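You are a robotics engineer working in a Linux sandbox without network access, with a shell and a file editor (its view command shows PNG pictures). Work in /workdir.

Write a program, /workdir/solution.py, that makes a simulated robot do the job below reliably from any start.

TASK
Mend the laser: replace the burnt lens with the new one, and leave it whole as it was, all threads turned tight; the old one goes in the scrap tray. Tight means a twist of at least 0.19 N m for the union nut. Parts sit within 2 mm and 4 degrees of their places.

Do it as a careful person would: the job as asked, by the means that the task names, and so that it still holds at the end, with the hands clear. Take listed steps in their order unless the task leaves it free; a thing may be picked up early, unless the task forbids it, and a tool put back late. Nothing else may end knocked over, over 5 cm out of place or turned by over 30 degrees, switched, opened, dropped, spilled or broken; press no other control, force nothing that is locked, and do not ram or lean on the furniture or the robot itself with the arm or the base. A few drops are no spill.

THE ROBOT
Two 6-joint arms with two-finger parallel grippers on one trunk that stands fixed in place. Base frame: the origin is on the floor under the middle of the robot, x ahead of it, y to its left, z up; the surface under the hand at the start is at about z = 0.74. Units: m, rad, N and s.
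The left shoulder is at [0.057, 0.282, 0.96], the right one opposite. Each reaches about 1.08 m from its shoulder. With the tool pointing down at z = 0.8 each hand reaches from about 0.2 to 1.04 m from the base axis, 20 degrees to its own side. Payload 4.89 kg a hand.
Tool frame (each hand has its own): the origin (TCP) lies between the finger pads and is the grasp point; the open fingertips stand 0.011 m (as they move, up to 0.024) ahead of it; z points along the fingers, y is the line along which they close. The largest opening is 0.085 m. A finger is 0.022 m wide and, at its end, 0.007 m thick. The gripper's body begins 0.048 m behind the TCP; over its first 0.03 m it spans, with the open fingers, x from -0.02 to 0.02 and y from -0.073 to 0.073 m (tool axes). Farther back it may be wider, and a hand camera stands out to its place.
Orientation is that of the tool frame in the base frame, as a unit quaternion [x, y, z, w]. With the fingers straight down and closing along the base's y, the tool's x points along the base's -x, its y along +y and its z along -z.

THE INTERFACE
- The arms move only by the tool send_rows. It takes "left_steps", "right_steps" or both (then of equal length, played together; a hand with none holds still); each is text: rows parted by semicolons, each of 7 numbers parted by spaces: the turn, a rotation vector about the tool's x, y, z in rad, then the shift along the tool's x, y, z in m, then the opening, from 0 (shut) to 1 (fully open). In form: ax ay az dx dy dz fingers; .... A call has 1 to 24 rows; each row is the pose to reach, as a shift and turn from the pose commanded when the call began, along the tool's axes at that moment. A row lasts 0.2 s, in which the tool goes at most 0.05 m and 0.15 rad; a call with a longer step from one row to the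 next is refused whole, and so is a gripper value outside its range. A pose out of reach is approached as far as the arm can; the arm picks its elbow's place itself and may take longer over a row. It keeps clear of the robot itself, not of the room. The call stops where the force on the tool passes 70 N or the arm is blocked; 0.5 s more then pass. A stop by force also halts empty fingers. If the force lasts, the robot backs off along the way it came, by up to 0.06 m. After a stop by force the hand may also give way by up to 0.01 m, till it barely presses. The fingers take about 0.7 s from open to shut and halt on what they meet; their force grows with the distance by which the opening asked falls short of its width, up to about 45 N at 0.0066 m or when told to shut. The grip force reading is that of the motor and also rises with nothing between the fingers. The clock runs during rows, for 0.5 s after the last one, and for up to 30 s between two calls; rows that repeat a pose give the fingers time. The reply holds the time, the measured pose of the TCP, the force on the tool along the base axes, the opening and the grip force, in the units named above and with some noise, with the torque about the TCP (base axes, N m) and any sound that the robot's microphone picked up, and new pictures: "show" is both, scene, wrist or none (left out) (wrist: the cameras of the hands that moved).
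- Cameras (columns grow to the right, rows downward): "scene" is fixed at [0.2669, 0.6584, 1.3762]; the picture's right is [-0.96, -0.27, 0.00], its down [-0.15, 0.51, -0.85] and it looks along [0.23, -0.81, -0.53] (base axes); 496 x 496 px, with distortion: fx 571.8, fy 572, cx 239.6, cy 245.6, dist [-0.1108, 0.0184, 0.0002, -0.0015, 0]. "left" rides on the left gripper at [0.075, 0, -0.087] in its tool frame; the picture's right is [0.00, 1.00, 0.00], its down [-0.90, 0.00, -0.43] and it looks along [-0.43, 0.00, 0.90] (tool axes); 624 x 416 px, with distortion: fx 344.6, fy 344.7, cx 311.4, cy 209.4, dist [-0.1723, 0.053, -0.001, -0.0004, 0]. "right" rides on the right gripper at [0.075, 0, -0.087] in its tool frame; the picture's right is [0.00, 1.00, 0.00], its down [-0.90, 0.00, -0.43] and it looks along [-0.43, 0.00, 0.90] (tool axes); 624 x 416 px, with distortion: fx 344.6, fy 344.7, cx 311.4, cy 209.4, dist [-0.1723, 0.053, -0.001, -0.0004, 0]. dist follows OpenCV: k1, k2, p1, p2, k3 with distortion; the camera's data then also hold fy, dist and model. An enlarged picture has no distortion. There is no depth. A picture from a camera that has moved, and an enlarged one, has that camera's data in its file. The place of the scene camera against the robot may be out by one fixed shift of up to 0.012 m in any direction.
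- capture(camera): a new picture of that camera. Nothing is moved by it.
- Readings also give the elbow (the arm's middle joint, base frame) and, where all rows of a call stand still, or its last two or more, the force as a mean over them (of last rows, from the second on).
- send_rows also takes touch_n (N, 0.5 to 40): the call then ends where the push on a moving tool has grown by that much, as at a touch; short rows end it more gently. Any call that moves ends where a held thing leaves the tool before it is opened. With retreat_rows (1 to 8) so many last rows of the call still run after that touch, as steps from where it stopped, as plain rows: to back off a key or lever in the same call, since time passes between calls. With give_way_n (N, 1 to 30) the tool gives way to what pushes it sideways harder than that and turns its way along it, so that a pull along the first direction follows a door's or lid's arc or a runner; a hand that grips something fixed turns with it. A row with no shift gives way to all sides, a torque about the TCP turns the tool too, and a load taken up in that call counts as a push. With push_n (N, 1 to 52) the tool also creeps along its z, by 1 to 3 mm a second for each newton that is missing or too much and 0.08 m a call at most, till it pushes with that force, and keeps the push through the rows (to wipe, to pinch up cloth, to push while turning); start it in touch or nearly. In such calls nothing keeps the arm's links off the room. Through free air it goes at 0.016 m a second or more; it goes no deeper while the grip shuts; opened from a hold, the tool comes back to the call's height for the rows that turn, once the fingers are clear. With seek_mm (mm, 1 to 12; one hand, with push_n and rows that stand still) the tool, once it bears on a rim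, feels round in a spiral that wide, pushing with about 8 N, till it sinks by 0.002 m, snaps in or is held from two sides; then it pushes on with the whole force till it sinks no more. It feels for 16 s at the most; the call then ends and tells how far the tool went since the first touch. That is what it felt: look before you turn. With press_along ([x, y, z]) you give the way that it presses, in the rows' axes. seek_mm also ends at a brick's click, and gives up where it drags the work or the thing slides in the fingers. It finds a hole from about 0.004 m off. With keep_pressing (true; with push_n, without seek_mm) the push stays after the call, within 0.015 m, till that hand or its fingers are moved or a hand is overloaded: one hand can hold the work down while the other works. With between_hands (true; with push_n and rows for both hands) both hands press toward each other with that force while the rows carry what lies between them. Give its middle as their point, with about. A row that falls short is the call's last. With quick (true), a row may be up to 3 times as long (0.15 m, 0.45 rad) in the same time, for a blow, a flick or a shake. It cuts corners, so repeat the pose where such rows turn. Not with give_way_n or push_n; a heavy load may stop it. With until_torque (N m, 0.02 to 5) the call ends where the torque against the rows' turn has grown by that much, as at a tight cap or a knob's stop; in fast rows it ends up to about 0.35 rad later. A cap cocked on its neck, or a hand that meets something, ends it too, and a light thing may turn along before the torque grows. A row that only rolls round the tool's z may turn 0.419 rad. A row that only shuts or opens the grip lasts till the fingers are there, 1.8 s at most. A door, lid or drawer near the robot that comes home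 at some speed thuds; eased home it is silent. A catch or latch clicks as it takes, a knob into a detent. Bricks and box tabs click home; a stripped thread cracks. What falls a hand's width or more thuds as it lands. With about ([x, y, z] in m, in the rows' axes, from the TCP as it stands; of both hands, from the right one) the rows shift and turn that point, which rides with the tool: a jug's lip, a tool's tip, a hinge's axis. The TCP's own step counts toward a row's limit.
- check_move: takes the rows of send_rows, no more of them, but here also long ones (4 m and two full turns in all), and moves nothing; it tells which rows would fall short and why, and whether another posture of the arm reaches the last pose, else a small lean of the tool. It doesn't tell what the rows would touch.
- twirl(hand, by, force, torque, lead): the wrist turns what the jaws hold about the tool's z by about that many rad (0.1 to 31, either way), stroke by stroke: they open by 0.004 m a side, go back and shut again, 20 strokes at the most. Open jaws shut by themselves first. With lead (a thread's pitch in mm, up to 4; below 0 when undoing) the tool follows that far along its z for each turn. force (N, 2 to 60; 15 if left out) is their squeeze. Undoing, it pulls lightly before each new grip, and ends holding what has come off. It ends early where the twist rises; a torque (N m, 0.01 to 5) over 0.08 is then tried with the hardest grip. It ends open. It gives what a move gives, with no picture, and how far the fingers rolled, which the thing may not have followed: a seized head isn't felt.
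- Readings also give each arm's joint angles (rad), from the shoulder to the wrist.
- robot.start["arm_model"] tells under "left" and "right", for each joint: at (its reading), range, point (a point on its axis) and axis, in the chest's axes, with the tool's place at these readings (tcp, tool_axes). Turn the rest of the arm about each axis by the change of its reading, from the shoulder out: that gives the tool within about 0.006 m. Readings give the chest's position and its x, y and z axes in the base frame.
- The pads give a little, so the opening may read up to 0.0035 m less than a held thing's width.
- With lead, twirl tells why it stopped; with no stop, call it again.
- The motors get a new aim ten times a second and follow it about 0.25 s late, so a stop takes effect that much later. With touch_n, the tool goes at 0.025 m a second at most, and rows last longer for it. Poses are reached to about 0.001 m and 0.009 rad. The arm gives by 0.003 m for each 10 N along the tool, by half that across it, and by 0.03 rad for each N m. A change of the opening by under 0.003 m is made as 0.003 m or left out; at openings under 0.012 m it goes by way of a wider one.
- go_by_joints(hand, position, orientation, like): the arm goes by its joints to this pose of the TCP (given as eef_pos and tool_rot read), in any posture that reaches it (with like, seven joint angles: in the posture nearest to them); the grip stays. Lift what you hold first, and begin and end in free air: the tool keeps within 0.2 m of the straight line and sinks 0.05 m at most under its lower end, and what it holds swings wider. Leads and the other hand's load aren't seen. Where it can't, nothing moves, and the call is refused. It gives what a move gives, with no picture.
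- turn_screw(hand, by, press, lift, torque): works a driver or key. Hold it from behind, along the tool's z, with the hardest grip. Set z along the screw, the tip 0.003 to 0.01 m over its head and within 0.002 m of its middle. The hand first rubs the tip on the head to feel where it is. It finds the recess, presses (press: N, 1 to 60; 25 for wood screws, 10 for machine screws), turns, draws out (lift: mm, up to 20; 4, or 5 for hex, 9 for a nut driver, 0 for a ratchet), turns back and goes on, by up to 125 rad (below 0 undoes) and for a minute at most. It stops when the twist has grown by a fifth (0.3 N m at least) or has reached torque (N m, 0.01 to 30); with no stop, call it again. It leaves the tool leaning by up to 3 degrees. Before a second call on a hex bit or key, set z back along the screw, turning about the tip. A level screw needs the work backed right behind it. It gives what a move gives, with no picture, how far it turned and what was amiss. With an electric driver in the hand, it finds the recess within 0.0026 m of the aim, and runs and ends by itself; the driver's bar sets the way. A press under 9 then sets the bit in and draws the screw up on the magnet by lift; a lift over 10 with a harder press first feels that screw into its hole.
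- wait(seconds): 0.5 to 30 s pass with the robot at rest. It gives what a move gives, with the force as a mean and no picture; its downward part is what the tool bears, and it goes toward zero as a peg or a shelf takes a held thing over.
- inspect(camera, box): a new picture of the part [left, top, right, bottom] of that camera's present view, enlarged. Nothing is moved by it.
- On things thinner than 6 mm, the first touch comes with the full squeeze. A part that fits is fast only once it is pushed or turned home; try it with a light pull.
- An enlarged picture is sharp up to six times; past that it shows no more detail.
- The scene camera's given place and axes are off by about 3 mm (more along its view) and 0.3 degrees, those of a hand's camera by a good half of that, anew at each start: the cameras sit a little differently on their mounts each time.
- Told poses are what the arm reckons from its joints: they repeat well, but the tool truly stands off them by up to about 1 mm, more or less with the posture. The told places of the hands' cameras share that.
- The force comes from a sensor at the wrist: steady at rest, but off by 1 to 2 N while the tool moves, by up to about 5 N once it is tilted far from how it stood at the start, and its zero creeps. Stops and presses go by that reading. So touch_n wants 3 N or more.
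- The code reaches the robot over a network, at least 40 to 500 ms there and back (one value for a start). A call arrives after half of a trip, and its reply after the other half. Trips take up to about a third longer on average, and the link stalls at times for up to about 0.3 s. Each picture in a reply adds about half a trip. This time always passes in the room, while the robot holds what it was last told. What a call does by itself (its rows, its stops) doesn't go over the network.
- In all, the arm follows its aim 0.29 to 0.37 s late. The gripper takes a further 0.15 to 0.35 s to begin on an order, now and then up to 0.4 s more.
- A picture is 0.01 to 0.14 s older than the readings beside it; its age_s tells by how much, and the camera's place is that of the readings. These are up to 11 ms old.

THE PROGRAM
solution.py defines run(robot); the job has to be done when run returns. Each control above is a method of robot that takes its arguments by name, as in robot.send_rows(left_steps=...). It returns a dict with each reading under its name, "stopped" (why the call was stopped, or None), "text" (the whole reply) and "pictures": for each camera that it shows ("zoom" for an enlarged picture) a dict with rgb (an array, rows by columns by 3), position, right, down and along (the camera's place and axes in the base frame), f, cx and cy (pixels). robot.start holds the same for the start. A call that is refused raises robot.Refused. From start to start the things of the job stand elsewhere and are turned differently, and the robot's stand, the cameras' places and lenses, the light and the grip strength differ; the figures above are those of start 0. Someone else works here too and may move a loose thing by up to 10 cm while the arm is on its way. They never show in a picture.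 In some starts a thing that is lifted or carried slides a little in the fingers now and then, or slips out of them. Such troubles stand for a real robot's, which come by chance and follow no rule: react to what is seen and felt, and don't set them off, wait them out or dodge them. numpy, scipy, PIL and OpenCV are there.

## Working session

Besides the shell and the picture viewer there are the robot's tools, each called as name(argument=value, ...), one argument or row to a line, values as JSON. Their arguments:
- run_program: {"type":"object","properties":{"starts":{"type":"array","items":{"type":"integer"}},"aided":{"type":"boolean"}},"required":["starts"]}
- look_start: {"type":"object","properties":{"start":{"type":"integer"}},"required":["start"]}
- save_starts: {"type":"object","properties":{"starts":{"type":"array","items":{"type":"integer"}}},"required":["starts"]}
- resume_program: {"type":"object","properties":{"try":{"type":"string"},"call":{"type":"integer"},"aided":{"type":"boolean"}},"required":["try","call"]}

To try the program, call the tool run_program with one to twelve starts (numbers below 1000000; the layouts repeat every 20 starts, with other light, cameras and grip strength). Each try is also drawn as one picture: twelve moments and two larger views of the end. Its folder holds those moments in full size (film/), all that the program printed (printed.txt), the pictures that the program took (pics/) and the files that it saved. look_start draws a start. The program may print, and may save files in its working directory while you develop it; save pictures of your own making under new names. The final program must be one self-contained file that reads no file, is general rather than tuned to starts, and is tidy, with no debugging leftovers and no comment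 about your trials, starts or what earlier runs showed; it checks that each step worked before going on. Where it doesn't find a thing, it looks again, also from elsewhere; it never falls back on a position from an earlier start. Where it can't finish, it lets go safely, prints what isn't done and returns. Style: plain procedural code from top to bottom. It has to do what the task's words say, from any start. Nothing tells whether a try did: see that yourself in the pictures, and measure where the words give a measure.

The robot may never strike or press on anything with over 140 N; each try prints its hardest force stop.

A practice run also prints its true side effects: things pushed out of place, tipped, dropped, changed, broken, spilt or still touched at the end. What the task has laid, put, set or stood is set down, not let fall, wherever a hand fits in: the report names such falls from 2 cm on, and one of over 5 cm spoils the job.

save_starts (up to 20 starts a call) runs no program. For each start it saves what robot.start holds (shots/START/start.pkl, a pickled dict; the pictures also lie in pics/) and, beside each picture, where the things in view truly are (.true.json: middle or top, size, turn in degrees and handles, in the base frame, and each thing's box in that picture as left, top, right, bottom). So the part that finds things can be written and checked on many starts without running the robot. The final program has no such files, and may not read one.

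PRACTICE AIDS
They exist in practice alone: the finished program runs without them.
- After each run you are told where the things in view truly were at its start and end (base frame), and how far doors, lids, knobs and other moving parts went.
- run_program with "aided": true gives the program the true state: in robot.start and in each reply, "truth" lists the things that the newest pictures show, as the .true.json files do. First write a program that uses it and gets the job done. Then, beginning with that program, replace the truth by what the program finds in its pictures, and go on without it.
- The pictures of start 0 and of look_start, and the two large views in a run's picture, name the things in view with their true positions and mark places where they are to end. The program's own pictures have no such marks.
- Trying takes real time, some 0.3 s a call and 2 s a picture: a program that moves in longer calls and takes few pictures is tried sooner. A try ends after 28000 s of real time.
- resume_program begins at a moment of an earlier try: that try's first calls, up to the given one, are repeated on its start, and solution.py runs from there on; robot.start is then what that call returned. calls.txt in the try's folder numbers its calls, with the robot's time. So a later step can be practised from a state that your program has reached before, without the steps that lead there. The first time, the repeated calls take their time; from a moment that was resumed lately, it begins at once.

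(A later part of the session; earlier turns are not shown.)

```bash
cd /workdir && ls && sed -n 1,330p main.py
```

```text
__pycache__
a.png
dev.py
devlib.py
drop.py
e.sh
ev.sh
hack1.py
heat.py
lg.sh
lib.py
main.py
mont.py
p1.py
pics
poses020.pkl
prof.py
rel.py
runs
shots
solution.py
start0
summ.py
t1.py
t10.py
t11.py
t2.py
t3.py
t4.py
t5.py
t6.py
t7.py
t8.py
t9.py
v
vis.py
"""Replace the burnt lens of a laser head, with the right arm and its camera.

The union nut is unscrewed and parked, the rings and cones above the lens are lifted off together and parked, the
burnt lens is set down in the scrap tray, and the head is built up again on the new lens and tightened. Parts that
slip or are moved are looked for, stood upright if they have toppled, and put back in their order.
"""
from functools import lru_cache
from types import SimpleNamespace

import cv2
import numpy as np
from scipy.ndimage import distance_transform_edt, gaussian_filter, gaussian_filter1d
from scipy.spatial.transform import Rotation

MM = 0.001
EAST, NORTH, UP = np.eye(3)
FULL_OPENING = 0.085
MOST_LEAN = 0.75
LEANS = MOST_LEAN * np.linspace(-1, 1, 5)
CELL = 0.005
TRIES = 5
YAWS = 0.3 * np.arange(-16, 17)
BLURS = (3.0, 2.2, 1.4, 1.0, 0.6, 0.6)

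PITCH = 0.0015
THREAD_LENGTH = 0.0045
STROKE_YAWS = (-1.5, 1.64)
TIGHT = 0.4

TRAY_HALF = np.array([0.06, 0.05])
TRAY_HEIGHT = 0.025
TRAY_FLOOR = 0.004

# The parts are solids of revolution, given as (radius, height) in mm: the outline outside and in the bore, the rims
# that show as edges, and rings just under the skin that show the colour. seat is the height of the foot over the
# table when the part is fitted, and clear is the height of the head without this part and those above it.
RING_BORE = [(15.5, 0), (15.5, 4.3), (10.7, 4.3)]
LENS = dict(seat=75, clear=79, colour='red',
            outside=[(22, 0), (22, 12), (14, 12), (14, 16)], bore=RING_BORE + [(0, 4.3)],
            rims=[(22, 0.4), (22, 11.3), (13.9, 16), (10.9, 15.8), (15.5, 0), (10.7, 4.3)],
            skin=[(18.5, 1.2), (20.8, 6), (18, 10.8)], window=[(6, 5.5), (6, 14.8)])
PARTS = {
    'burnt lens': dict(LENS, glass='sooty'),
    'new lens': dict(LENS, glass='pale'),
    'seal ring': dict(seat=87, clear=91, colour='pale',
                      outside=[(22, 0), (22, 10), (14, 10), (14, 14)], bore=RING_BORE,
                      rims=[(22, 0), (22, 10.2), (13.9, 14), (10.7, 14), (15.5, 0), (10.7, 4.3)],
                      skin=[(18.5, 1.2), (20.8, 5), (18, 8.8)]),
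    'powder ring': dict(seat=97, clear=101, colour='yellow',
                        outside=[(22, 0), (22, 12), (14, 12), (14, 16)], bore=RING_BORE,
                        rims=[(22, 0.2), (22, 11.5), (13.9, 16), (10.7, 16), (15.5, 0), (10.7, 4.3)],
                        skin=[(18.5, 1.2), (20.8, 6), (18, 10.8)]),
    'inner cone': dict(seat=109, clear=113, colour='grey',
                       outside=[(22, 0), (22, 10), (15, 10), (4, 36)], bore=RING_BORE + [(2, 36)],
                       rims=[(22, 0), (21.8, 10.2), (15, 10.2), (4, 36), (1.8, 36), (15.3, 0)],
                       skin=[(18.5, 1.2), (20.8, 5), (18, 8.8), (9.5, 19), (5, 30)]),
    'outer cone': dict(seat=119, clear=145, colour='copper',
                       outside=[(22, 0), (22, 10), (18, 10), (7, 34)], bore=[(15.3, 0), (15.3, 10), (3.5, 34)],
                       rims=[(22, 0.3), (21.7, 10), (18, 10), (7, 34), (3.5, 34), (15.3, 0)],
                       skin=[(18.5, 1.2), (20.8, 5), (13.6, 17), (8.6, 28)]),
    'nut': dict(seat=64, clear=153, colour='dark',
                outside=[(29, 0), (29, 69), (27, 71)], bore=[(24, 0), (24, 65), (18.8, 65)],
                rims=[(29, 0.5), (29, 69), (27.1, 71.1), (18.8, 71.1)],
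                skin=[(26.5, 1.2), (27.8, 12), (27.8, 35), (27.8, 58), (25, 69.8), (21.5, 69.8)]),
}
STACK = ('seal ring', 'powder ring', 'inner cone', 'outer cone')
HEAD_HEIGHT = PARTS['nut']['clear'] * MM


class Slipped(Exception):
    """The part is not, or no longer, properly in the fingers."""


class Stuck(Exception):
    """The job cannot go on."""


# ---------------------------------------------------------------- shapes

def apart(points, point):
    """The level distance."""
    return np.linalg.norm((points - point)[..., :2], axis=-1)


def circle(radius, height, count=16):
    angle = np.linspace(0, 2 * np.pi, count, endpoint=False)
    return np.stack([radius * np.cos(angle), radius * np.sin(angle), np.full(count, height)], 1)


def grid_round(centre, half, step):
    """A square of level points round a point, as rows x columns x 3."""
    line = np.arange(-round(half / step), round(half / step) + 1) * step
    return centre + line[:, None, None] * EAST + line[None, :, None] * NORTH


@lru_cache(None)
def pile_of(*names):
    """The shape, in metres, of one part or of several that sit in one another, lowest first."""
    first = PARTS[names[0]]
    pile = SimpleNamespace(names=names, seat=first['seat'] * MM, clear=first['clear'] * MM,
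                           sections=[], rims=[], skin=[])
    for part in map(PARTS.get, names):
        lines = {key: (np.array(part[key]) + [0, part['seat'] - first['seat']]) * MM
                 for key in ('outside', 'bore', 'rims', 'skin', 'window') if key in part}
        pile.sections.append((lines['outside'], lines['bore']))
        pile.rims += [circle(*rim, 96) for rim in lines['rims']]
        pile.skin += [(np.vstack([circle(*ring) for ring in lines[key]]), part[colour])
                      for key, colour in (('skin', 'colour'), ('window', 'glass')) if key in lines]
    pile.rims = np.array(pile.rims)
    pile.outline = np.vstack([outside for outside, _ in pile.sections])
    pile.radius, pile.height = pile.outline.max(0)
    pile.grip = 0.0455 if 'nut' in names else min(pile.sections[-1][0][1, 1] / 2, 0.011)
    return pile


def thing_at(pile, foot, axis=UP):
    """A pile in a pose, with its middle, its lowest and highest level, and the radius that it covers on the table."""
    slant = np.hypot(*axis[:2])
    level, spread = foot[2] + pile.outline[:, 1] * axis[2], pile.outline[:, 0] * slant
    return SimpleNamespace(pile=pile, foot=foot, axis=axis, middle=foot + axis * pile.height / 2,
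                           low=(level - spread).min(), high=(level + spread).max(),
                           radius=np.hypot(pile.radius, slant * pile.height / 2), upright=axis[2] > 0.98,
                           frame=Rotation.align_vectors([axis], [UP])[0].as_matrix())


def resting_poses(pile, point):
    """The ways in which a pile can rest on a level place: upright, on its side, and a flat one upside down."""
    tilts = [np.pi / 2, 2.11] if 'cone' in pile.names[-1] else [np.pi / 2, np.pi]
    axes = [UP] + [axis for tilt in tilts for axis in circle(np.sin(tilt), np.cos(tilt), 16 if tilt < np.pi else 1)]
    things = [thing_at(pile, -axis * pile.height / 2, axis) for axis in axes]
    return [thing_at(pile, point + thing.foot - thing.low * UP, thing.axis) for thing in things]


def in_sight(thing, points, eye):
    """Which points, given in a thing's own frame, it does not itself hide from an eye."""
    sight = (eye - thing.foot) @ thing.frame - points
    sight /= np.linalg.norm(sight, axis=-1, keepdims=True)
    ray = points[..., None, :] + sight[..., None, :] * np.geomspace(0.002, 0.1, 20)[:, None]
    radius, height = np.hypot(ray[..., 0], ray[..., 1]), ray[..., 2]
    solid = [(radius < np.interp(height, outside[:, 1], outside[:, 0], 0, 0) - 0.0002)
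             & (radius > np.interp(height, bore[:, 1], bore[:, 0]) - 0.001) for outside, bore in thing.pile.sections]
    return ~np.any(solid, (0, -1))


# ---------------------------------------------------------------- pictures

def ramp(value, zero, one):
    return np.clip((value - zero) / (one - zero), 0, 1)


def colour_maps(rgb):
    """How much each pixel looks like each material. The table's wood is the reference for brightness and cast."""
    image = cv2.GaussianBlur(rgb.astype(np.float32) / 255, (0, 0), 0.8)
    hue, sat, val = cv2.split(cv2.cvtColor(image, cv2.COLOR_RGB2HSV))
    woody = (hue > 12) & (hue < 60) & (sat > 0.2) & (sat < 0.6) & (val > 0.25)
    usual = np.float32([0.7, 0.56, 0.4])
    reference = np.median(image[woody], axis=0) if woody.mean() > 0.03 else usual
    glaring_wood = (val > 0.97) & (hue > 20) & (hue < 65) & (sat > 0.1) & (sat < 0.45)
    glare = ramp(val, 0.9, 0.97)
    hue, sat, val = cv2.split(cv2.cvtColor(image * (usual / reference), cv2.COLOR_RGB2HSV))
    hue = (hue + 90) % 360 - 90
    lit = ramp(val, 0.1, 0.18)
    wood = ramp(hue, 20, 25) * ramp(hue, 46, 41) * ramp(sat, 0.24, 0.3) * ramp(sat, 0.64, 0.57) * ramp(val, 0.3, 0.38)
    maps = {'wood': np.maximum(wood, glaring_wood),
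            'red': ramp(hue, -25, -15) * ramp(hue, 15, 10) * ramp(sat, 0.2, 0.35) * lit,
            'copper': ramp(hue, 9, 14) * ramp(hue, 32, 27) * ramp(sat, 0.48, 0.58) * lit,
            'yellow': ramp(hue, 32, 37) * ramp(hue, 75, 65) * ramp(sat + 0.12 * glare, 0.55, 0.66) * lit,
            'dark': ramp(val, 0.54, 0.38) * ramp(sat * val, 0.17, 0.11),
            'grey': ramp(sat, 0.4, 0.28) * ramp(val, 0.12, 0.2) * (1 - 0.3 * ramp(val, 0.6, 0.75)) * ~glaring_wood,
            'pale': ramp(sat, 0.34, 0.24) * ramp(val, 0.36, 0.5) * ~glaring_wood}
    return dict(maps, sooty=(1 - maps['pale']) * (1 - maps['red']))


def gradients(rgb):
    image = cv2.GaussianBlur(np.sqrt(rgb.astype(np.float32) + 6), (0, 0), 0.6)
    return [cv2.Sobel(image, -1, *way) / 8 for way in ((1, 0), (0, 1))]


def project(pic, points):
    offset = points - pic['position']
    depth = np.maximum(offset @ pic['along'], 1e-3)
    x, y = offset @ pic['right'] / depth, offset @ pic['down'] / depth
    k1, k2, p1, p2, k3 = pic['dist']
    r2 = np.minimum(x * x + y * y, 3)
    k = 1 + r2 * (k1 + r2 * (k2 + r2 * k3))
    u = x * k + 2 * p1 * x * y + p2 * (r2 + 2 * x * x)
    v = y * k + 2 * p2 * x * y + p1 * (r2 + 2 * y * y)
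    return np.stack([pic['f'] * u + pic['cx'], pic['fy'] * v + pic['cy']], -1)


def sample(image, pixels):
    grid = pixels.reshape(-1, pixels.shape[-2], 2).astype(np.float32)
    return cv2.remap(image, grid, None, cv2.INTER_LINEAR).reshape(pixels.shape[:-1] + image.shape[2:])


def share(pic, colour, points, places):
    """For each place, how much of a patch of points round it has a colour in the picture (0 to 1)."""
    pixels = project(pic, places[:, None] + points)
    seen = sample(pic['open'], pixels)
    return (sample(pic[colour], pixels) * seen).sum(1) / np.maximum(seen.sum(1), 0.6 * len(points))


def peaks(places, score, least, spacing):
    """The places with the highest scores over a least one, best first and no nearer to one another than given."""
    found = []
    while score.max(initial=least) > least:
        found.append((score.max(), places[score.argmax()]))
        score = np.where(apart(places, found[-1][1]) < spacing, least, score)
    return found


def likeness(pics, thing, shifts):
    """For each shift of a thing, how well the pictures show its colours on its skin (0 to 1)."""
    score, count = np.ones(len(shifts)), 0
    for pic in pics:
        for points, colour in thing.pile.skin:
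            points = points[in_sight(thing, points, pic['position'])] @ thing.frame.T
            if len(points):
                weight = min(len(points) / 16, 1)
                score *= (0.02 + share(pic, colour, points, thing.foot + shifts)) ** weight
                count += weight
    return score ** (1 / max(count, 1))


def contrast(pics, thing, shifts):
    """For each shift of a thing, how free of its colour the pictures are just outside its outline (0.6 to 1)."""
    rims = thing.pile.rims[:, ::4].reshape(-1, 3) @ thing.frame.T
    shares = []
    for pic in pics:
        outward = Rotation.align_vectors([pic['position'] - thing.middle], [UP])[0].apply(circle(1, 0))
        halo = rims[np.argmax(rims @ outward.T, 0)] + 0.004 * outward
        halo = np.vstack([halo, (halo + np.roll(halo, 1, 0)) / 2])
        shares.append(share(pic, PARTS[thing.pile.names[-1]]['colour'], halo, thing.foot + shifts))
    return np.maximum(1 - 1.5 * np.mean(shares, 0), 0.6)


def rims_in_view(pic, thing):
    """The points on a thing's rims that a picture shows, their pixels, and the direction across the rim at each."""
    points = thing.foot + thing.pile.rims @ thing.frame.T
    pixels = project(pic, points)
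    normals = (np.roll(pixels, 1, 1) - np.roll(pixels, -1, 1))[..., ::-1] * [1, -1]
    normals /= np.linalg.norm(normals, axis=-1, keepdims=True) + 1e-9
    seen = ((pixels > 2) & (pixels < np.array(pic['rgb'].shape[1::-1]) - 3)).all(-1)
    seen &= in_sight(thing, thing.pile.rims, pic['position'])
    return points[seen], pixels[seen], normals[seen]


def fit_rims(pics, thing, shifts, turns=(), blurs=BLURS):
    """Shift and turn a thing, within about the given spans, till its rims lie on edges in the pictures.

    Returns the thing in its new pose, and how well rims and edges agree.
    """
    moves = np.array([[*shift, 0, 0, 0] for shift in shifts] + [[0, 0, 0, *turn] for turn in turns])
    across = np.arange(-40, 40.1, 0.5)
    random = np.random.default_rng(0)
    spread = np.eye(len(moves)) / 2
    for blur in blurs:
        edges, slopes = [], []
        for pic in pics:
            points, pixels, normals = rims_in_view(pic, thing)
            if len(points) < 30:
                return thing, 0.0
            strips = pixels[:, None] + normals[:, None] * across[:, None]
            change = sum(sample(pic['gradient'][way], strips) * normals[:, way, None, None] for way in (0, 1))
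            edges.append(np.linalg.norm(change, axis=-1))
            flow = moves[:, None, :3] + np.cross(moves[:, None, 3:], points - thing.middle)
            slopes.append(((project(pic, points + 0.01 * flow) - pixels) * normals).sum(-1) / 0.01)
        edge = np.vstack(edges)
        edge = edge / (edge + 0.2)
        ridge = cv2.GaussianBlur(edge, (0, 1), blur) - cv2.GaussianBlur(edge, (0, 1), 6 + 2 * blur)
        tried = random.normal(size=(1500, len(moves))) @ spread
        column = ((tried @ np.hstack(slopes) - across[0]) * 2 + 0.5).astype(int).clip(0, len(across) - 1)
        agreement = ridge[np.arange(len(ridge)), column].mean(1)
        ranked = tried[np.argsort(-agreement)]
        spread = 1.2 * np.linalg.cholesky(np.cov(ranked[:45].T)).T
        step = ranked[:1 if blur > 1 else 8].mean(0) @ moves
        axis = Rotation.from_rotvec(step[3:]).apply(thing.axis)
        thing = thing_at(thing.pile, thing.middle + step[:3] - axis * thing.pile.height / 2, axis)
    return thing, agreement.max()


def recognise(pics, guesses, span, on_head=False):
    """Of several guesses at what rests near a place and how, the one that the pictures bear out best, or None.

    The guesses are narrowed down by colour, by a rough fit of the rims and by a fine one.
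    """
    def colours(thing, shifts):
        return likeness(pics, thing, shifts) * (1 if on_head else contrast(pics, thing, shifts))

    if not pics:
        return None
    shifts = grid_round(np.zeros(3), span, 0.003).reshape(-1, 3)
    spans = np.diag([0.004, 0.004, 0.003])
    ranked = []
    for guess in guesses:
        score = colours(guess, shifts)
        foot = guess.foot + shifts[score > score.max() - 0.02].mean(0)
        if score.max() > 0.3:
            ranked.append((score.max(), guess.low, thing_at(guess.pile, foot, guess.axis)))
    for count, blurs in ((80, BLURS[:2]), (8, BLURS)):
        entries, ranked = sorted(ranked, key=lambda entry: -entry[0])[:count], []
        for _, floor, guess in entries:
            thing, agreement = fit_rims(pics, guess, spans, 0.15 * np.eye(3), blurs)
            extent = np.mean([len(rims_in_view(pic, thing)[0]) for pic in pics]) / 400
            merit = agreement * extent ** 0.4 * colours(thing, np.zeros((1, 3)))[0]
            ranked.append((merit / (1 + ((thing.low - floor) / 0.012) ** 2), floor, thing))
    merit, _, thing = max(ranked, key=lambda entry: entry[0], default=(0, 0, None))
    if merit < 0.075:
        return None
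    if abs(thing.axis[2]) > 0.98:
        axis = np.sign(thing.axis[2]) * UP
        thing = fit_rims(pics, thing_at(thing.pile, thing.middle - axis * thing.pile.height / 2, axis), spans)[0]
    return thing


def take_picture(job):
    """A picture from the hand, with its colour maps and the mask of what the fingers and their load leave open."""
    pic = dict(job.robot.capture(camera='right')['pictures']['right'])
    for key in ('position', 'right', 'down', 'along'):
        pic[key] = np.array(pic[key], float)
    pic['position'] += job.turn.apply(job.camera_error)
    pic.update(colour_maps(pic['rgb']), gradient=gradients(pic['rgb']), bare=False)
    half = job.width / 2 - 0.004
    (left, top), (right, _) = project(pic, job.position + job.turn.apply([[0.016, -half, 0.024], [0.016, half, 0.024]]))
    pic['open'] = np.ones(pic['rgb'].shape[:2], np.float32)
    pic['open'][int(top):, :int(left)] = pic['open'][int(top):, int(right):] = 0
    if job.held:
        load = load_at(job, job.position, job.turn)
        rims = project(pic, load.foot + load.pile.rims @ load.frame.T).reshape(-1, 2).astype(np.int32)
        cv2.fillConvexPoly(pic['open'], cv2.convexHull(rims), 0)
```

```bash
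cd /workdir && sed -n 330,720p main.py
```

```text
        cv2.fillConvexPoly(pic['open'], cv2.convexHull(rims), 0)
        cv2.polylines(pic['open'], [cv2.convexHull(rims)], True, 0, 25)
    if job.wood is not None and pic['position'][2] > job.table + 0.19:
        seen = table_in_view(job, pic)
        wood = cv2.morphologyEx(pic['wood'], cv2.MORPH_OPEN, np.ones((7, 7), np.uint8))
        pic['bare'] = seen & (sample(wood, project(pic, job.cells)) > 0.3)
        job.wood[seen] = pic['bare'][seen]
        job.ever_bare |= pic['bare']
    return pic


# ---------------------------------------------------------------- the arm

def tool_turn(yaw, lean=0.0):
    """Fingers down, the camera on the robot's side at yaw 0; a positive lean tips the fingers away from the camera."""
    return Rotation.from_euler('ZY', [yaw, np.pi - lean])


def load_at(job, position, turn):
    """The held pile, as it is when the tool has this pose."""
    return thing_at(job.held.pile, position + turn.apply(job.held.foot), turn.apply(job.held.axis))


def note_readings(job, reply):
    job.position = np.array(reply['right_eef_pos'], float)
    job.turn = Rotation.from_quat(reply['right_tool_rot'])
    job.twist = reply['right_wrist_torque'][2]
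    job.width = reply['right_width']
    job.pan = reply['right_joint angles'][0]


def set_aim(job, position, turn):
    """Keep track of the commanded pose, which the rows count from. The yaw is unwrapped along the wrist's range."""
    job.aim, job.aim_turn = position, turn
    x, y, z = turn.as_matrix().T
    job.yaw = job.pan + (np.arctan2(-y[0], y[1]) - job.pan + np.pi) % (2 * np.pi) - np.pi
    job.lean = np.arctan2(-x[2], -z[2])


def send(job, rows, **stops):
    """Play rows of (turn, shift) with the present opening. Returns whether the call was stopped."""
    text = '; '.join(' '.join(f'{value:.5f}' for value in (*row, job.opening / FULL_OPENING)) for row in rows)
    reply = job.robot.send_rows(right_steps=text, **stops)
    note_readings(job, reply)
    if reply['stopped'] or 'out of reach' in reply['text']:
        set_aim(job, job.position, job.turn)
    else:
        set_aim(job, job.aim + job.aim_turn.apply(rows[-1][3:]), job.aim_turn * Rotation.from_rotvec(rows[-1][:3]))
    if job.held and (job.width < 0.03 or 'left the tool' in reply['text']):
        raise Slipped
    return bool(reply['stopped'])


def move(job, target, yaw=None, lean=None, step=0.04, **stops):
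    """Go straight to a pose. Returns whether something stopped the hand on the way."""
    goal = np.array([*target, job.yaw if yaw is None else yaw, job.lean if lean is None else lean])
    for _ in range(4):
        start = np.array([*job.aim, job.yaw, job.lean])
        count = int(max(np.linalg.norm((goal - start)[:3]) / step, np.linalg.norm((goal - start)[3:]) / 0.13)) + 1
        back = job.aim_turn.inv()
        rows = [[*(back * tool_turn(*pose[3:])).as_rotvec(), *back.apply(pose[:3] - job.aim)]
                for pose in np.linspace(start, goal, count + 1)[1:25]]
        if send(job, rows, **stops):
            return True
        if count <= 24:
            break
    # Single readings scatter, so the tracked pose is only drawn a little toward each.
    error = (job.aim_turn.inv() * job.turn).as_rotvec()
    set_aim(job, job.aim + 0.25 * (job.position - job.aim), job.aim_turn * Rotation.from_rotvec(0.25 * error))
    return False


def travel(job, target, yaw, lean=0.0):
    """Rise till the hand and its load pass over the head, go across, and come down to the target."""
    height = job.table + HEAD_HEIGHT + 0.037
    if job.held:
        hang = max(-load_at(job, np.zeros(3), tool_turn(0, tilt)).low for tilt in np.linspace(job.lean, lean, 5))
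        height = job.table + job.held.pile.clear + 0.012 + hang
    height = max(height, min(target[2], job.aim[2]))
    legs = [(target, yaw, lean)]
    if target[2] < height - 0.005:
        legs.insert(0, ([*target[:2], height], yaw, lean))
    if job.aim[2] < height - 0.005:
        legs.insert(0, ([*job.aim[:2], height], None, None))
    for leg in legs:
        if move(job, *leg, step=0.025 if job.held else 0.04):
            raise Stuck('the arm met something on its way')


def set_fingers(job, opening):
    job.opening = min(opening, FULL_OPENING)
    send(job, [np.zeros(6)] * 2)


def roll(job, angle, rise=0.0, step=0.4, **stops):
    """Roll the tool about its own axis, anticlockwise seen from above. Returns whether the call was stopped."""
    count = min(int(abs(angle) / step) + 1, 24)
    return send(job, [np.array([0, 0, -angle, 0, 0, -rise]) * (row + 1) / count for row in range(count)], **stops)


def spare_reach(job, position, yaw, lean=0.0):
    """How much farther out the arm could take the tool from this pose; also small near the ends of the wrist's roll."""
    wrist = position - tool_turn(yaw, lean).apply([0, 0, 0.242]) - job.shoulder
    distance = max(np.hypot(*wrist[:2]), 0.14)
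    longest = np.hypot(np.sqrt(max(0.817 ** 2 - wrist[2] ** 2, 0)) + 0.1 * np.cos(lean), 0.133)
    pan = np.arctan2(wrist[1], wrist[0]) - np.arcsin(0.133 / distance)
    return min(longest - distance, distance - 0.2, 0.2 * (2.9 - abs(yaw - pan)))


def within_reach(job, position):
    """The position itself, or the nearest one toward the shoulder that the upright tool reaches with some to spare."""
    outward = (position - job.shoulder) * [1, 1, 0]
    return position - outward / np.linalg.norm(outward) * max(0.02 - spare_reach(job, position, 0.0), 0)


def park_left_arm(robot):
    position = np.array(robot.start['left_eef_pos'], float)
    way = np.array([min(position[0], 0.45), max(position[1], 0.5), max(position[2], 1.12)]) - position
    shift = Rotation.from_quat(robot.start['left_tool_rot']).inv().apply(way)
    count = min(int(np.linalg.norm(way) / 0.04) + 1, 24)
    rows = [' '.join(f'{value:.4f}' for value in (0, 0, 0, *shift * (row + 1) / count, 1)) for row in range(count)]
    robot.send_rows(left_steps='; '.join(rows))


# ---------------------------------------------------------------- room on the table

def known_things(job):
    """Middle, radius and top of the head and of the loose piles."""
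    return [(job.head, 0.031, job.table + HEAD_HEIGHT)] + [(thing.middle, thing.radius, thing.high)
                                                           for thing in job.loose.values()]


def table_in_view(job, pic):
    """The cells of the table that a picture shows, with neither the hand nor a known thing before them."""
    seen = sample(pic['open'], project(pic, job.cells)) > 0.99
    sight = (pic['position'] - job.cells) / (pic['position'][2] - job.table)
    for middle, radius, top in known_things(job):
        for level in np.linspace(0.01, top - job.table, 8):
            seen &= apart(job.cells + level * sight, middle) > radius + 0.006
    return seen


def beyond_tray(job, points):
    """How far outside the scrap tray's rim points lie; negative inside."""
    centre, yaw = job.tray
    local = (points - centre) @ Rotation.from_euler('z', yaw).as_matrix()
    return (np.abs(local[..., :2]) - TRAY_HALF).max(-1)


def height_map(job, spared=lambda points: False):
    """How high things may stand over each cell, but for one in a spared area.

    What is not known is taken to rise steeply from its outline.
    """
    bare = job.wood | spared(job.cells)
    heights = np.where(bare, 0, np.minimum(0.005 + 1.5 * CELL * distance_transform_edt(~bare), 0.3))
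    if job.tray is not None:
        outside = beyond_tray(job, job.cells)
        heights[outside < 0.015] = np.minimum(heights[outside < 0.015], TRAY_HEIGHT)
        heights[outside < 0] = TRAY_HEIGHT
        heights[outside < -0.008] = 0
    for middle, radius, top in known_things(job):
        if not spared(middle):
            heights[apart(job.cells, middle) < radius] = top - job.table
    return heights


def room(job, heights, poses, opening):
    """For each pose (position, yaw, lean), the hand's gap to the things on the table, or its spare reach if less."""
    half = opening / 2
    finger = [(0.006, half + 0.003, 0.016, 0.005), (-0.006, half + 0.003, 0.016, 0.005),
              (0, half + 0.009, -0.004, 0.012), (0, half + 0.016, -0.03, 0.016), (0, 0.05, -0.065, 0.02)]
    balls = np.array([(x, side * y, z, radius) for x, y, z, radius in finger for side in (-1, 1)]
                     + [(0, 0, -0.09, 0.042), (0, 0, -0.16, 0.05), (0, 0, -0.27, 0.12),
                        (0.075, 0, -0.087, 0.03), (0.045, 0, -0.1, 0.02)])
    distance = apart(job.cells, poses[0][0])
    near = (heights > 0) & (distance < np.where(heights > 0.06, 0.35, 0.17))
    near &= (distance < 0.08) | (np.indices(near.shape) % 2 == 0).all(0)
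    columns, tops = job.cells[near][:, :2], job.table + heights[near]
    gaps = []
    for position, yaw, lean in poses:
        centres = position + tool_turn(yaw, lean).apply(balls[:, :3])
        spare = spare_reach(job, position + tool_turn(yaw, lean).apply(-0.06 * abs(lean) * UP), yaw, lean)
        beside = np.linalg.norm(centres[:, None, :2] - columns, axis=-1)
        above = np.maximum(centres[:, 2:] - tops, 0)
        gaps.append((np.hypot(beside, above) - balls[:, 3:]).min(initial=spare))
    return np.array(gaps)


def roomiest(job, poses, gaps, bonus=0.0):
    """The pose with enough room and the least turning from where the hand is, and its room."""
    turning = np.array([0.001 * abs(yaw - job.yaw) + 0.01 * abs(lean) for _, yaw, lean in poses])
    best = np.argmax(np.minimum(gaps, 0.02) - turning + bonus * (gaps > 0.003))
    return poses[best], gaps[best]


def parking_pose(job, lean):
    """A place on bare table near the head, and a yaw, with room for the held pile and for the hand; or None."""
    heights = height_map(job)
    free = (CELL * distance_transform_edt((heights == 0) & job.wood))[::3, ::3].ravel()
    places = job.cells[::3, ::3].reshape(-1, 3)
    distance = apart(places, job.shoulder)
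    merit = 1 + np.minimum(free, 0.07) - 0.1 * apart(places, job.head) - 0.3 * np.maximum(distance - 0.8, 0)
    merit[(free < job.held.radius + 0.008) | (distance > 0.88)] = 0
    # A pile that is left lying should have room for the hand to lean either way when it is taken again.
    lying = load_at(job, job.position, tool_turn(0, lean)).axis[2] < 0.7
    leans = [lean, -MOST_LEAN, MOST_LEAN] if lying else [lean]
    choices = []
    for value, place in peaks(places, merit, 0, 0.04)[:12]:
        options = [[(position_for(job, place, yaw, lean), yaw, tilt) for yaw in job.yaw + YAWS] for tilt in leans]
        gaps = np.array([room(job, heights, poses, job.width + 0.014) for poses in options])
        (_, yaw, _), gap = roomiest(job, options[0], np.minimum(gaps[0], np.maximum(gaps.min(0), 0.002)))
        if gap > 0:
            choices.append((value + 2 * min(gap, 0.02), len(choices), place, yaw))
    return max(choices)[2:] if choices else None


# ---------------------------------------------------------------- finding things

def find_head(job):
    """Search the table from above for the black nut round the copper cone, and confirm it from straight over it."""
    whole = pile_of('nut', 'outer cone')
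    shifts = grid_round(np.zeros(3), 0.33, 0.004).reshape(-1, 3)
    move(job, [*job.aim[:2], max(job.aim[2], 1.1)])
    for view in ([0.5, 0], [0.68, 0], [0.35, 0], [0.55, -0.25], [0.5, 0.2]):
        move(job, [*view, 1.12], 0.0, 0.0)
        guess = thing_at(whole, np.array([*view, job.table + whole.seat]))
        for _, foot in peaks(guess.foot + shifts, likeness([take_picture(job)], guess, shifts), 0.6, 0.04)[:2]:
            move(job, within_reach(job, np.array([*foot[:2], 1.06])), 0.0, 0.0)
            thing = recognise([take_picture(job)], [thing_at(whole, foot)], 0.03)
            if thing and thing.upright:
                return np.array([*thing.foot[:2], job.table])
    raise Stuck('the laser head was not found')


def measure_head(job):
    """Fix the head's axis, the table's height and the camera's mounting error, and map the table round the head."""
    job.cells = grid_round(job.head, 0.4, CELL)
    job.wood, job.ever_bare = np.zeros((2, *job.cells.shape[:2]), bool)
    feet, terms = [], []
    for yaw in (0.0, 1.5, 3.0, STROKE_YAWS[0]):
        travel(job, job.head + 0.22 * UP, yaw)
        thing = fit_rims([take_picture(job)], on_seat(job, 'nut', 'outer cone'), [0.005 * EAST, 0.005 * NORTH])[0]
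        feet.append(thing.foot[:2])
        terms.append(np.hstack([np.eye(2), job.turn.as_matrix()[:2, :2]]))
    # The mounting error turns with the hand and the head does not.
    job.head[:2] = np.linalg.lstsq(np.vstack(terms), np.hstack(feet), rcond=None)[0][:2]

    top = np.array([*job.head[:2], on_seat(job, 'nut').high + 0.022])
    set_fingers(job, 0.041)
    move(job, top + 0.012 * UP, STROKE_YAWS[0], 0.0)
    if not move(job, top - 0.012 * UP, step=0.001, touch_n=4):
        raise Stuck('the nut was not felt where it was seen')
    job.table += job.position[2] - top[2]
    job.head[2] = job.cells[..., 2] = job.table
    move(job, job.aim + 0.006 * UP)

    nut = on_seat(job, 'nut')
    set_fingers(job, FULL_OPENING)
    move(job, grip_position(nut, job.yaw, 0.0), step=0.005, touch_n=5)
    job.camera_error = job.turn.inv().apply(nut.foot - fit_rims([take_picture(job)], nut, 0.005 * np.eye(3))[0].foot)


def on_seat(job, *names):
    """These parts as they are when fitted to the head."""
    return thing_at(pile_of(*names), job.head + pile_of(*names).seat * UP)


def look_over(job, point, level):
    """Two pictures of a point from different sides, from a level or from as much higher as things round it need."""
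    set_fingers(job, FULL_OPENING)
    heights = height_map(job, lambda points: apart(points, point) < 0.035)
    yaws = job.yaw + YAWS
    for rise in (0, 0.04, 0.08, 0.14, 0.22):
        position = within_reach(job, np.array([*point[:2], level + rise]))
        gaps = room(job, heights, [(position, yaw, 0.0) for yaw in yaws], FULL_OPENING)
        sweeps = [yaws[[index, index + 5]][::way] for index in range(len(yaws) - 5) for way in (1, -1)
                  if gaps[index:index + 6].min() > 0.01]
        if sweeps:
            first, last = min(sweeps, key=lambda sweep: abs(sweep[0] - job.yaw) + 0.1 * abs(sweep[1]))
            if apart(job.aim, position) > 0.01 or abs(job.lean) + abs(first - job.yaw) > 0.1:
                travel(job, position, first)
            pics = []
            for yaw in (first, last):
                move(job, position, yaw, 0.0)
                pics.append(take_picture(job))
            job.wood |= pics[0]['bare']
            return pics
    return []


def search_views(job):
    """Poses from which the whole work area round the head is seen."""
    views = [(0, 0, 0.0), (-0.1, 0.1, 1.5), (-0.1, -0.1, -1.5), (-0.05, 0, 3.0), (-0.05, 0.2, 0.0), (-0.05, -0.2, 0.0)]
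    return [(within_reach(job, job.head + [x, y, 0.33]), yaw) for x, y, yaw in views]


def blobs(job, pic, names):
    """The places in a picture with a spot of a part's colour and about its size, as (name, place).

    Those come first that are near the head and where the table has been seen bare.
    """
    off_table = CELL * distance_transform_edt(~job.ever_bare)
    seen = table_in_view(job, pic) & (off_table < 0.06)
    if not seen.any():
        return []
    places = job.cells[seen]
    doubt = apart(places, job.head) + 0.4 * (off_table[seen] > 0)
    found = []
    for name in names:
        radius, colour = pile_of(name).radius, PARTS[name]['colour']
        score = (share(pic, colour, circle(0.7 * radius, radius), places)
                 * (1 - share(pic, colour, circle(1.9 * radius, radius), places)) ** 2)
        found += [(merit, name, place)
                  for merit, place in peaks(places, (score > 0.25) * (2 + score - doubt), 0, 2 * radius)]
    return [entry[1:] for entry in sorted(found, key=lambda entry: -entry[0])]


def locate(job, names):
    """Find the loose pile that begins with the first of these parts, however it rests. The others may be in it."""
    spots = [(names[0], job.loose[names[0]].middle)] if names[0] in job.loose else []
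    job.loose = {name: thing for name, thing in job.loose.items() if name not in names}
    runs = [names[first:last + 1] for last in range(len(names)) for first in range(last + 1)]
    missing, in_vain = set(names), []
    for view in [None] + search_views(job) * 2:
        if view:
            travel(job, *view)
            spots = [(name, place) for name, place in blobs(job, take_picture(job), sorted(missing))
                     if not any(name == other and apart(place, near) < 0.03 for other, near in in_vain)]
        for name, place in spots[:3]:
            if name not in missing:
                continue
            guesses = [guess for run in runs if missing.issuperset(run)
                       for guess in resting_poses(pile_of(*run), np.array([*place[:2], job.table]))]
            thing = recognise(look_over(job, place, job.table + 0.12), guesses, 0.024)
            if thing and all(np.linalg.norm(thing.middle - other.middle) > 0.012 for other in job.loose.values()):
                job.loose[thing.pile.names[0]] = thing
                missing -= set(thing.pile.names)
            elif view:
                in_vain.append((name, place))
            if names[0] not in missing:
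                return thing
    raise Stuck(f'the {names[0]} was not found')


def find_on_head(job, names):
    """Look at the head. Returns the pile there that begins with the first of these parts, or None."""
    guesses = [on_seat(job, *names[:count + 1]) for count in range(len(names))]
    pics = look_over(job, job.head, guesses[-1].high + 0.045)
    return recognise(pics, guesses, 0.009, on_head=True)


def spot_tray(job, pic):
    """The centre and the yaw of the scrap tray in this picture, or None."""
    edge = np.array([(side, along) for side in (-1, 1) for along in np.linspace(-1, 1, 7)])
    outline = np.vstack([edge, edge[:, ::-1]])

    def best(places, yaws, margin):
        found = []
        for yaw in yaws:
            middle, inside, outside = (
                share(pic, 'yellow', Rotation.from_euler('z', yaw).apply(np.c_[outline * half, np.zeros(len(outline))]),
                      places + TRAY_HEIGHT * UP) for half in (0.6 * TRAY_HALF, TRAY_HALF - margin, TRAY_HALF + margin))
            score = middle * inside * (1 - outside)
            found.append((score.max(), yaw, places[score > score.max() - 0.02].mean(0)))
        return max(found)

    places = job.cells[::2, ::2].reshape(-1, 3)
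    places = places[share(pic, 'yellow', circle(0.035, TRAY_HEIGHT), places) > 0.4]
    score, yaw, centre = best(places, np.arange(0, np.pi, 0.26), 0.012) if len(places) else (0, 0, None)
    if score < 0.45:
        return None
    _, yaw, centre = best(grid_round(centre, 0.016, 0.002).reshape(-1, 3), yaw + np.linspace(-0.3, 0.3, 13), 0.004)
    return centre, yaw


def locate_tray(job):
    """Find the scrap tray, first where it was last seen, and leave the hand over it."""
    views = search_views(job)
    for _ in range(15):
        aim = job.tray
        if aim is not None:
            travel(job, within_reach(job, aim[0] + 0.01 * EAST + 0.17 * UP), 0.0)
        elif views:
            travel(job, *views.pop(0))
        else:
            break
        job.tray = spot_tray(job, take_picture(job))
        if aim is not None and job.tray is not None and apart(job.tray[0], aim[0]) < 0.02:
            return
    raise Stuck('the scrap tray was not found')
```

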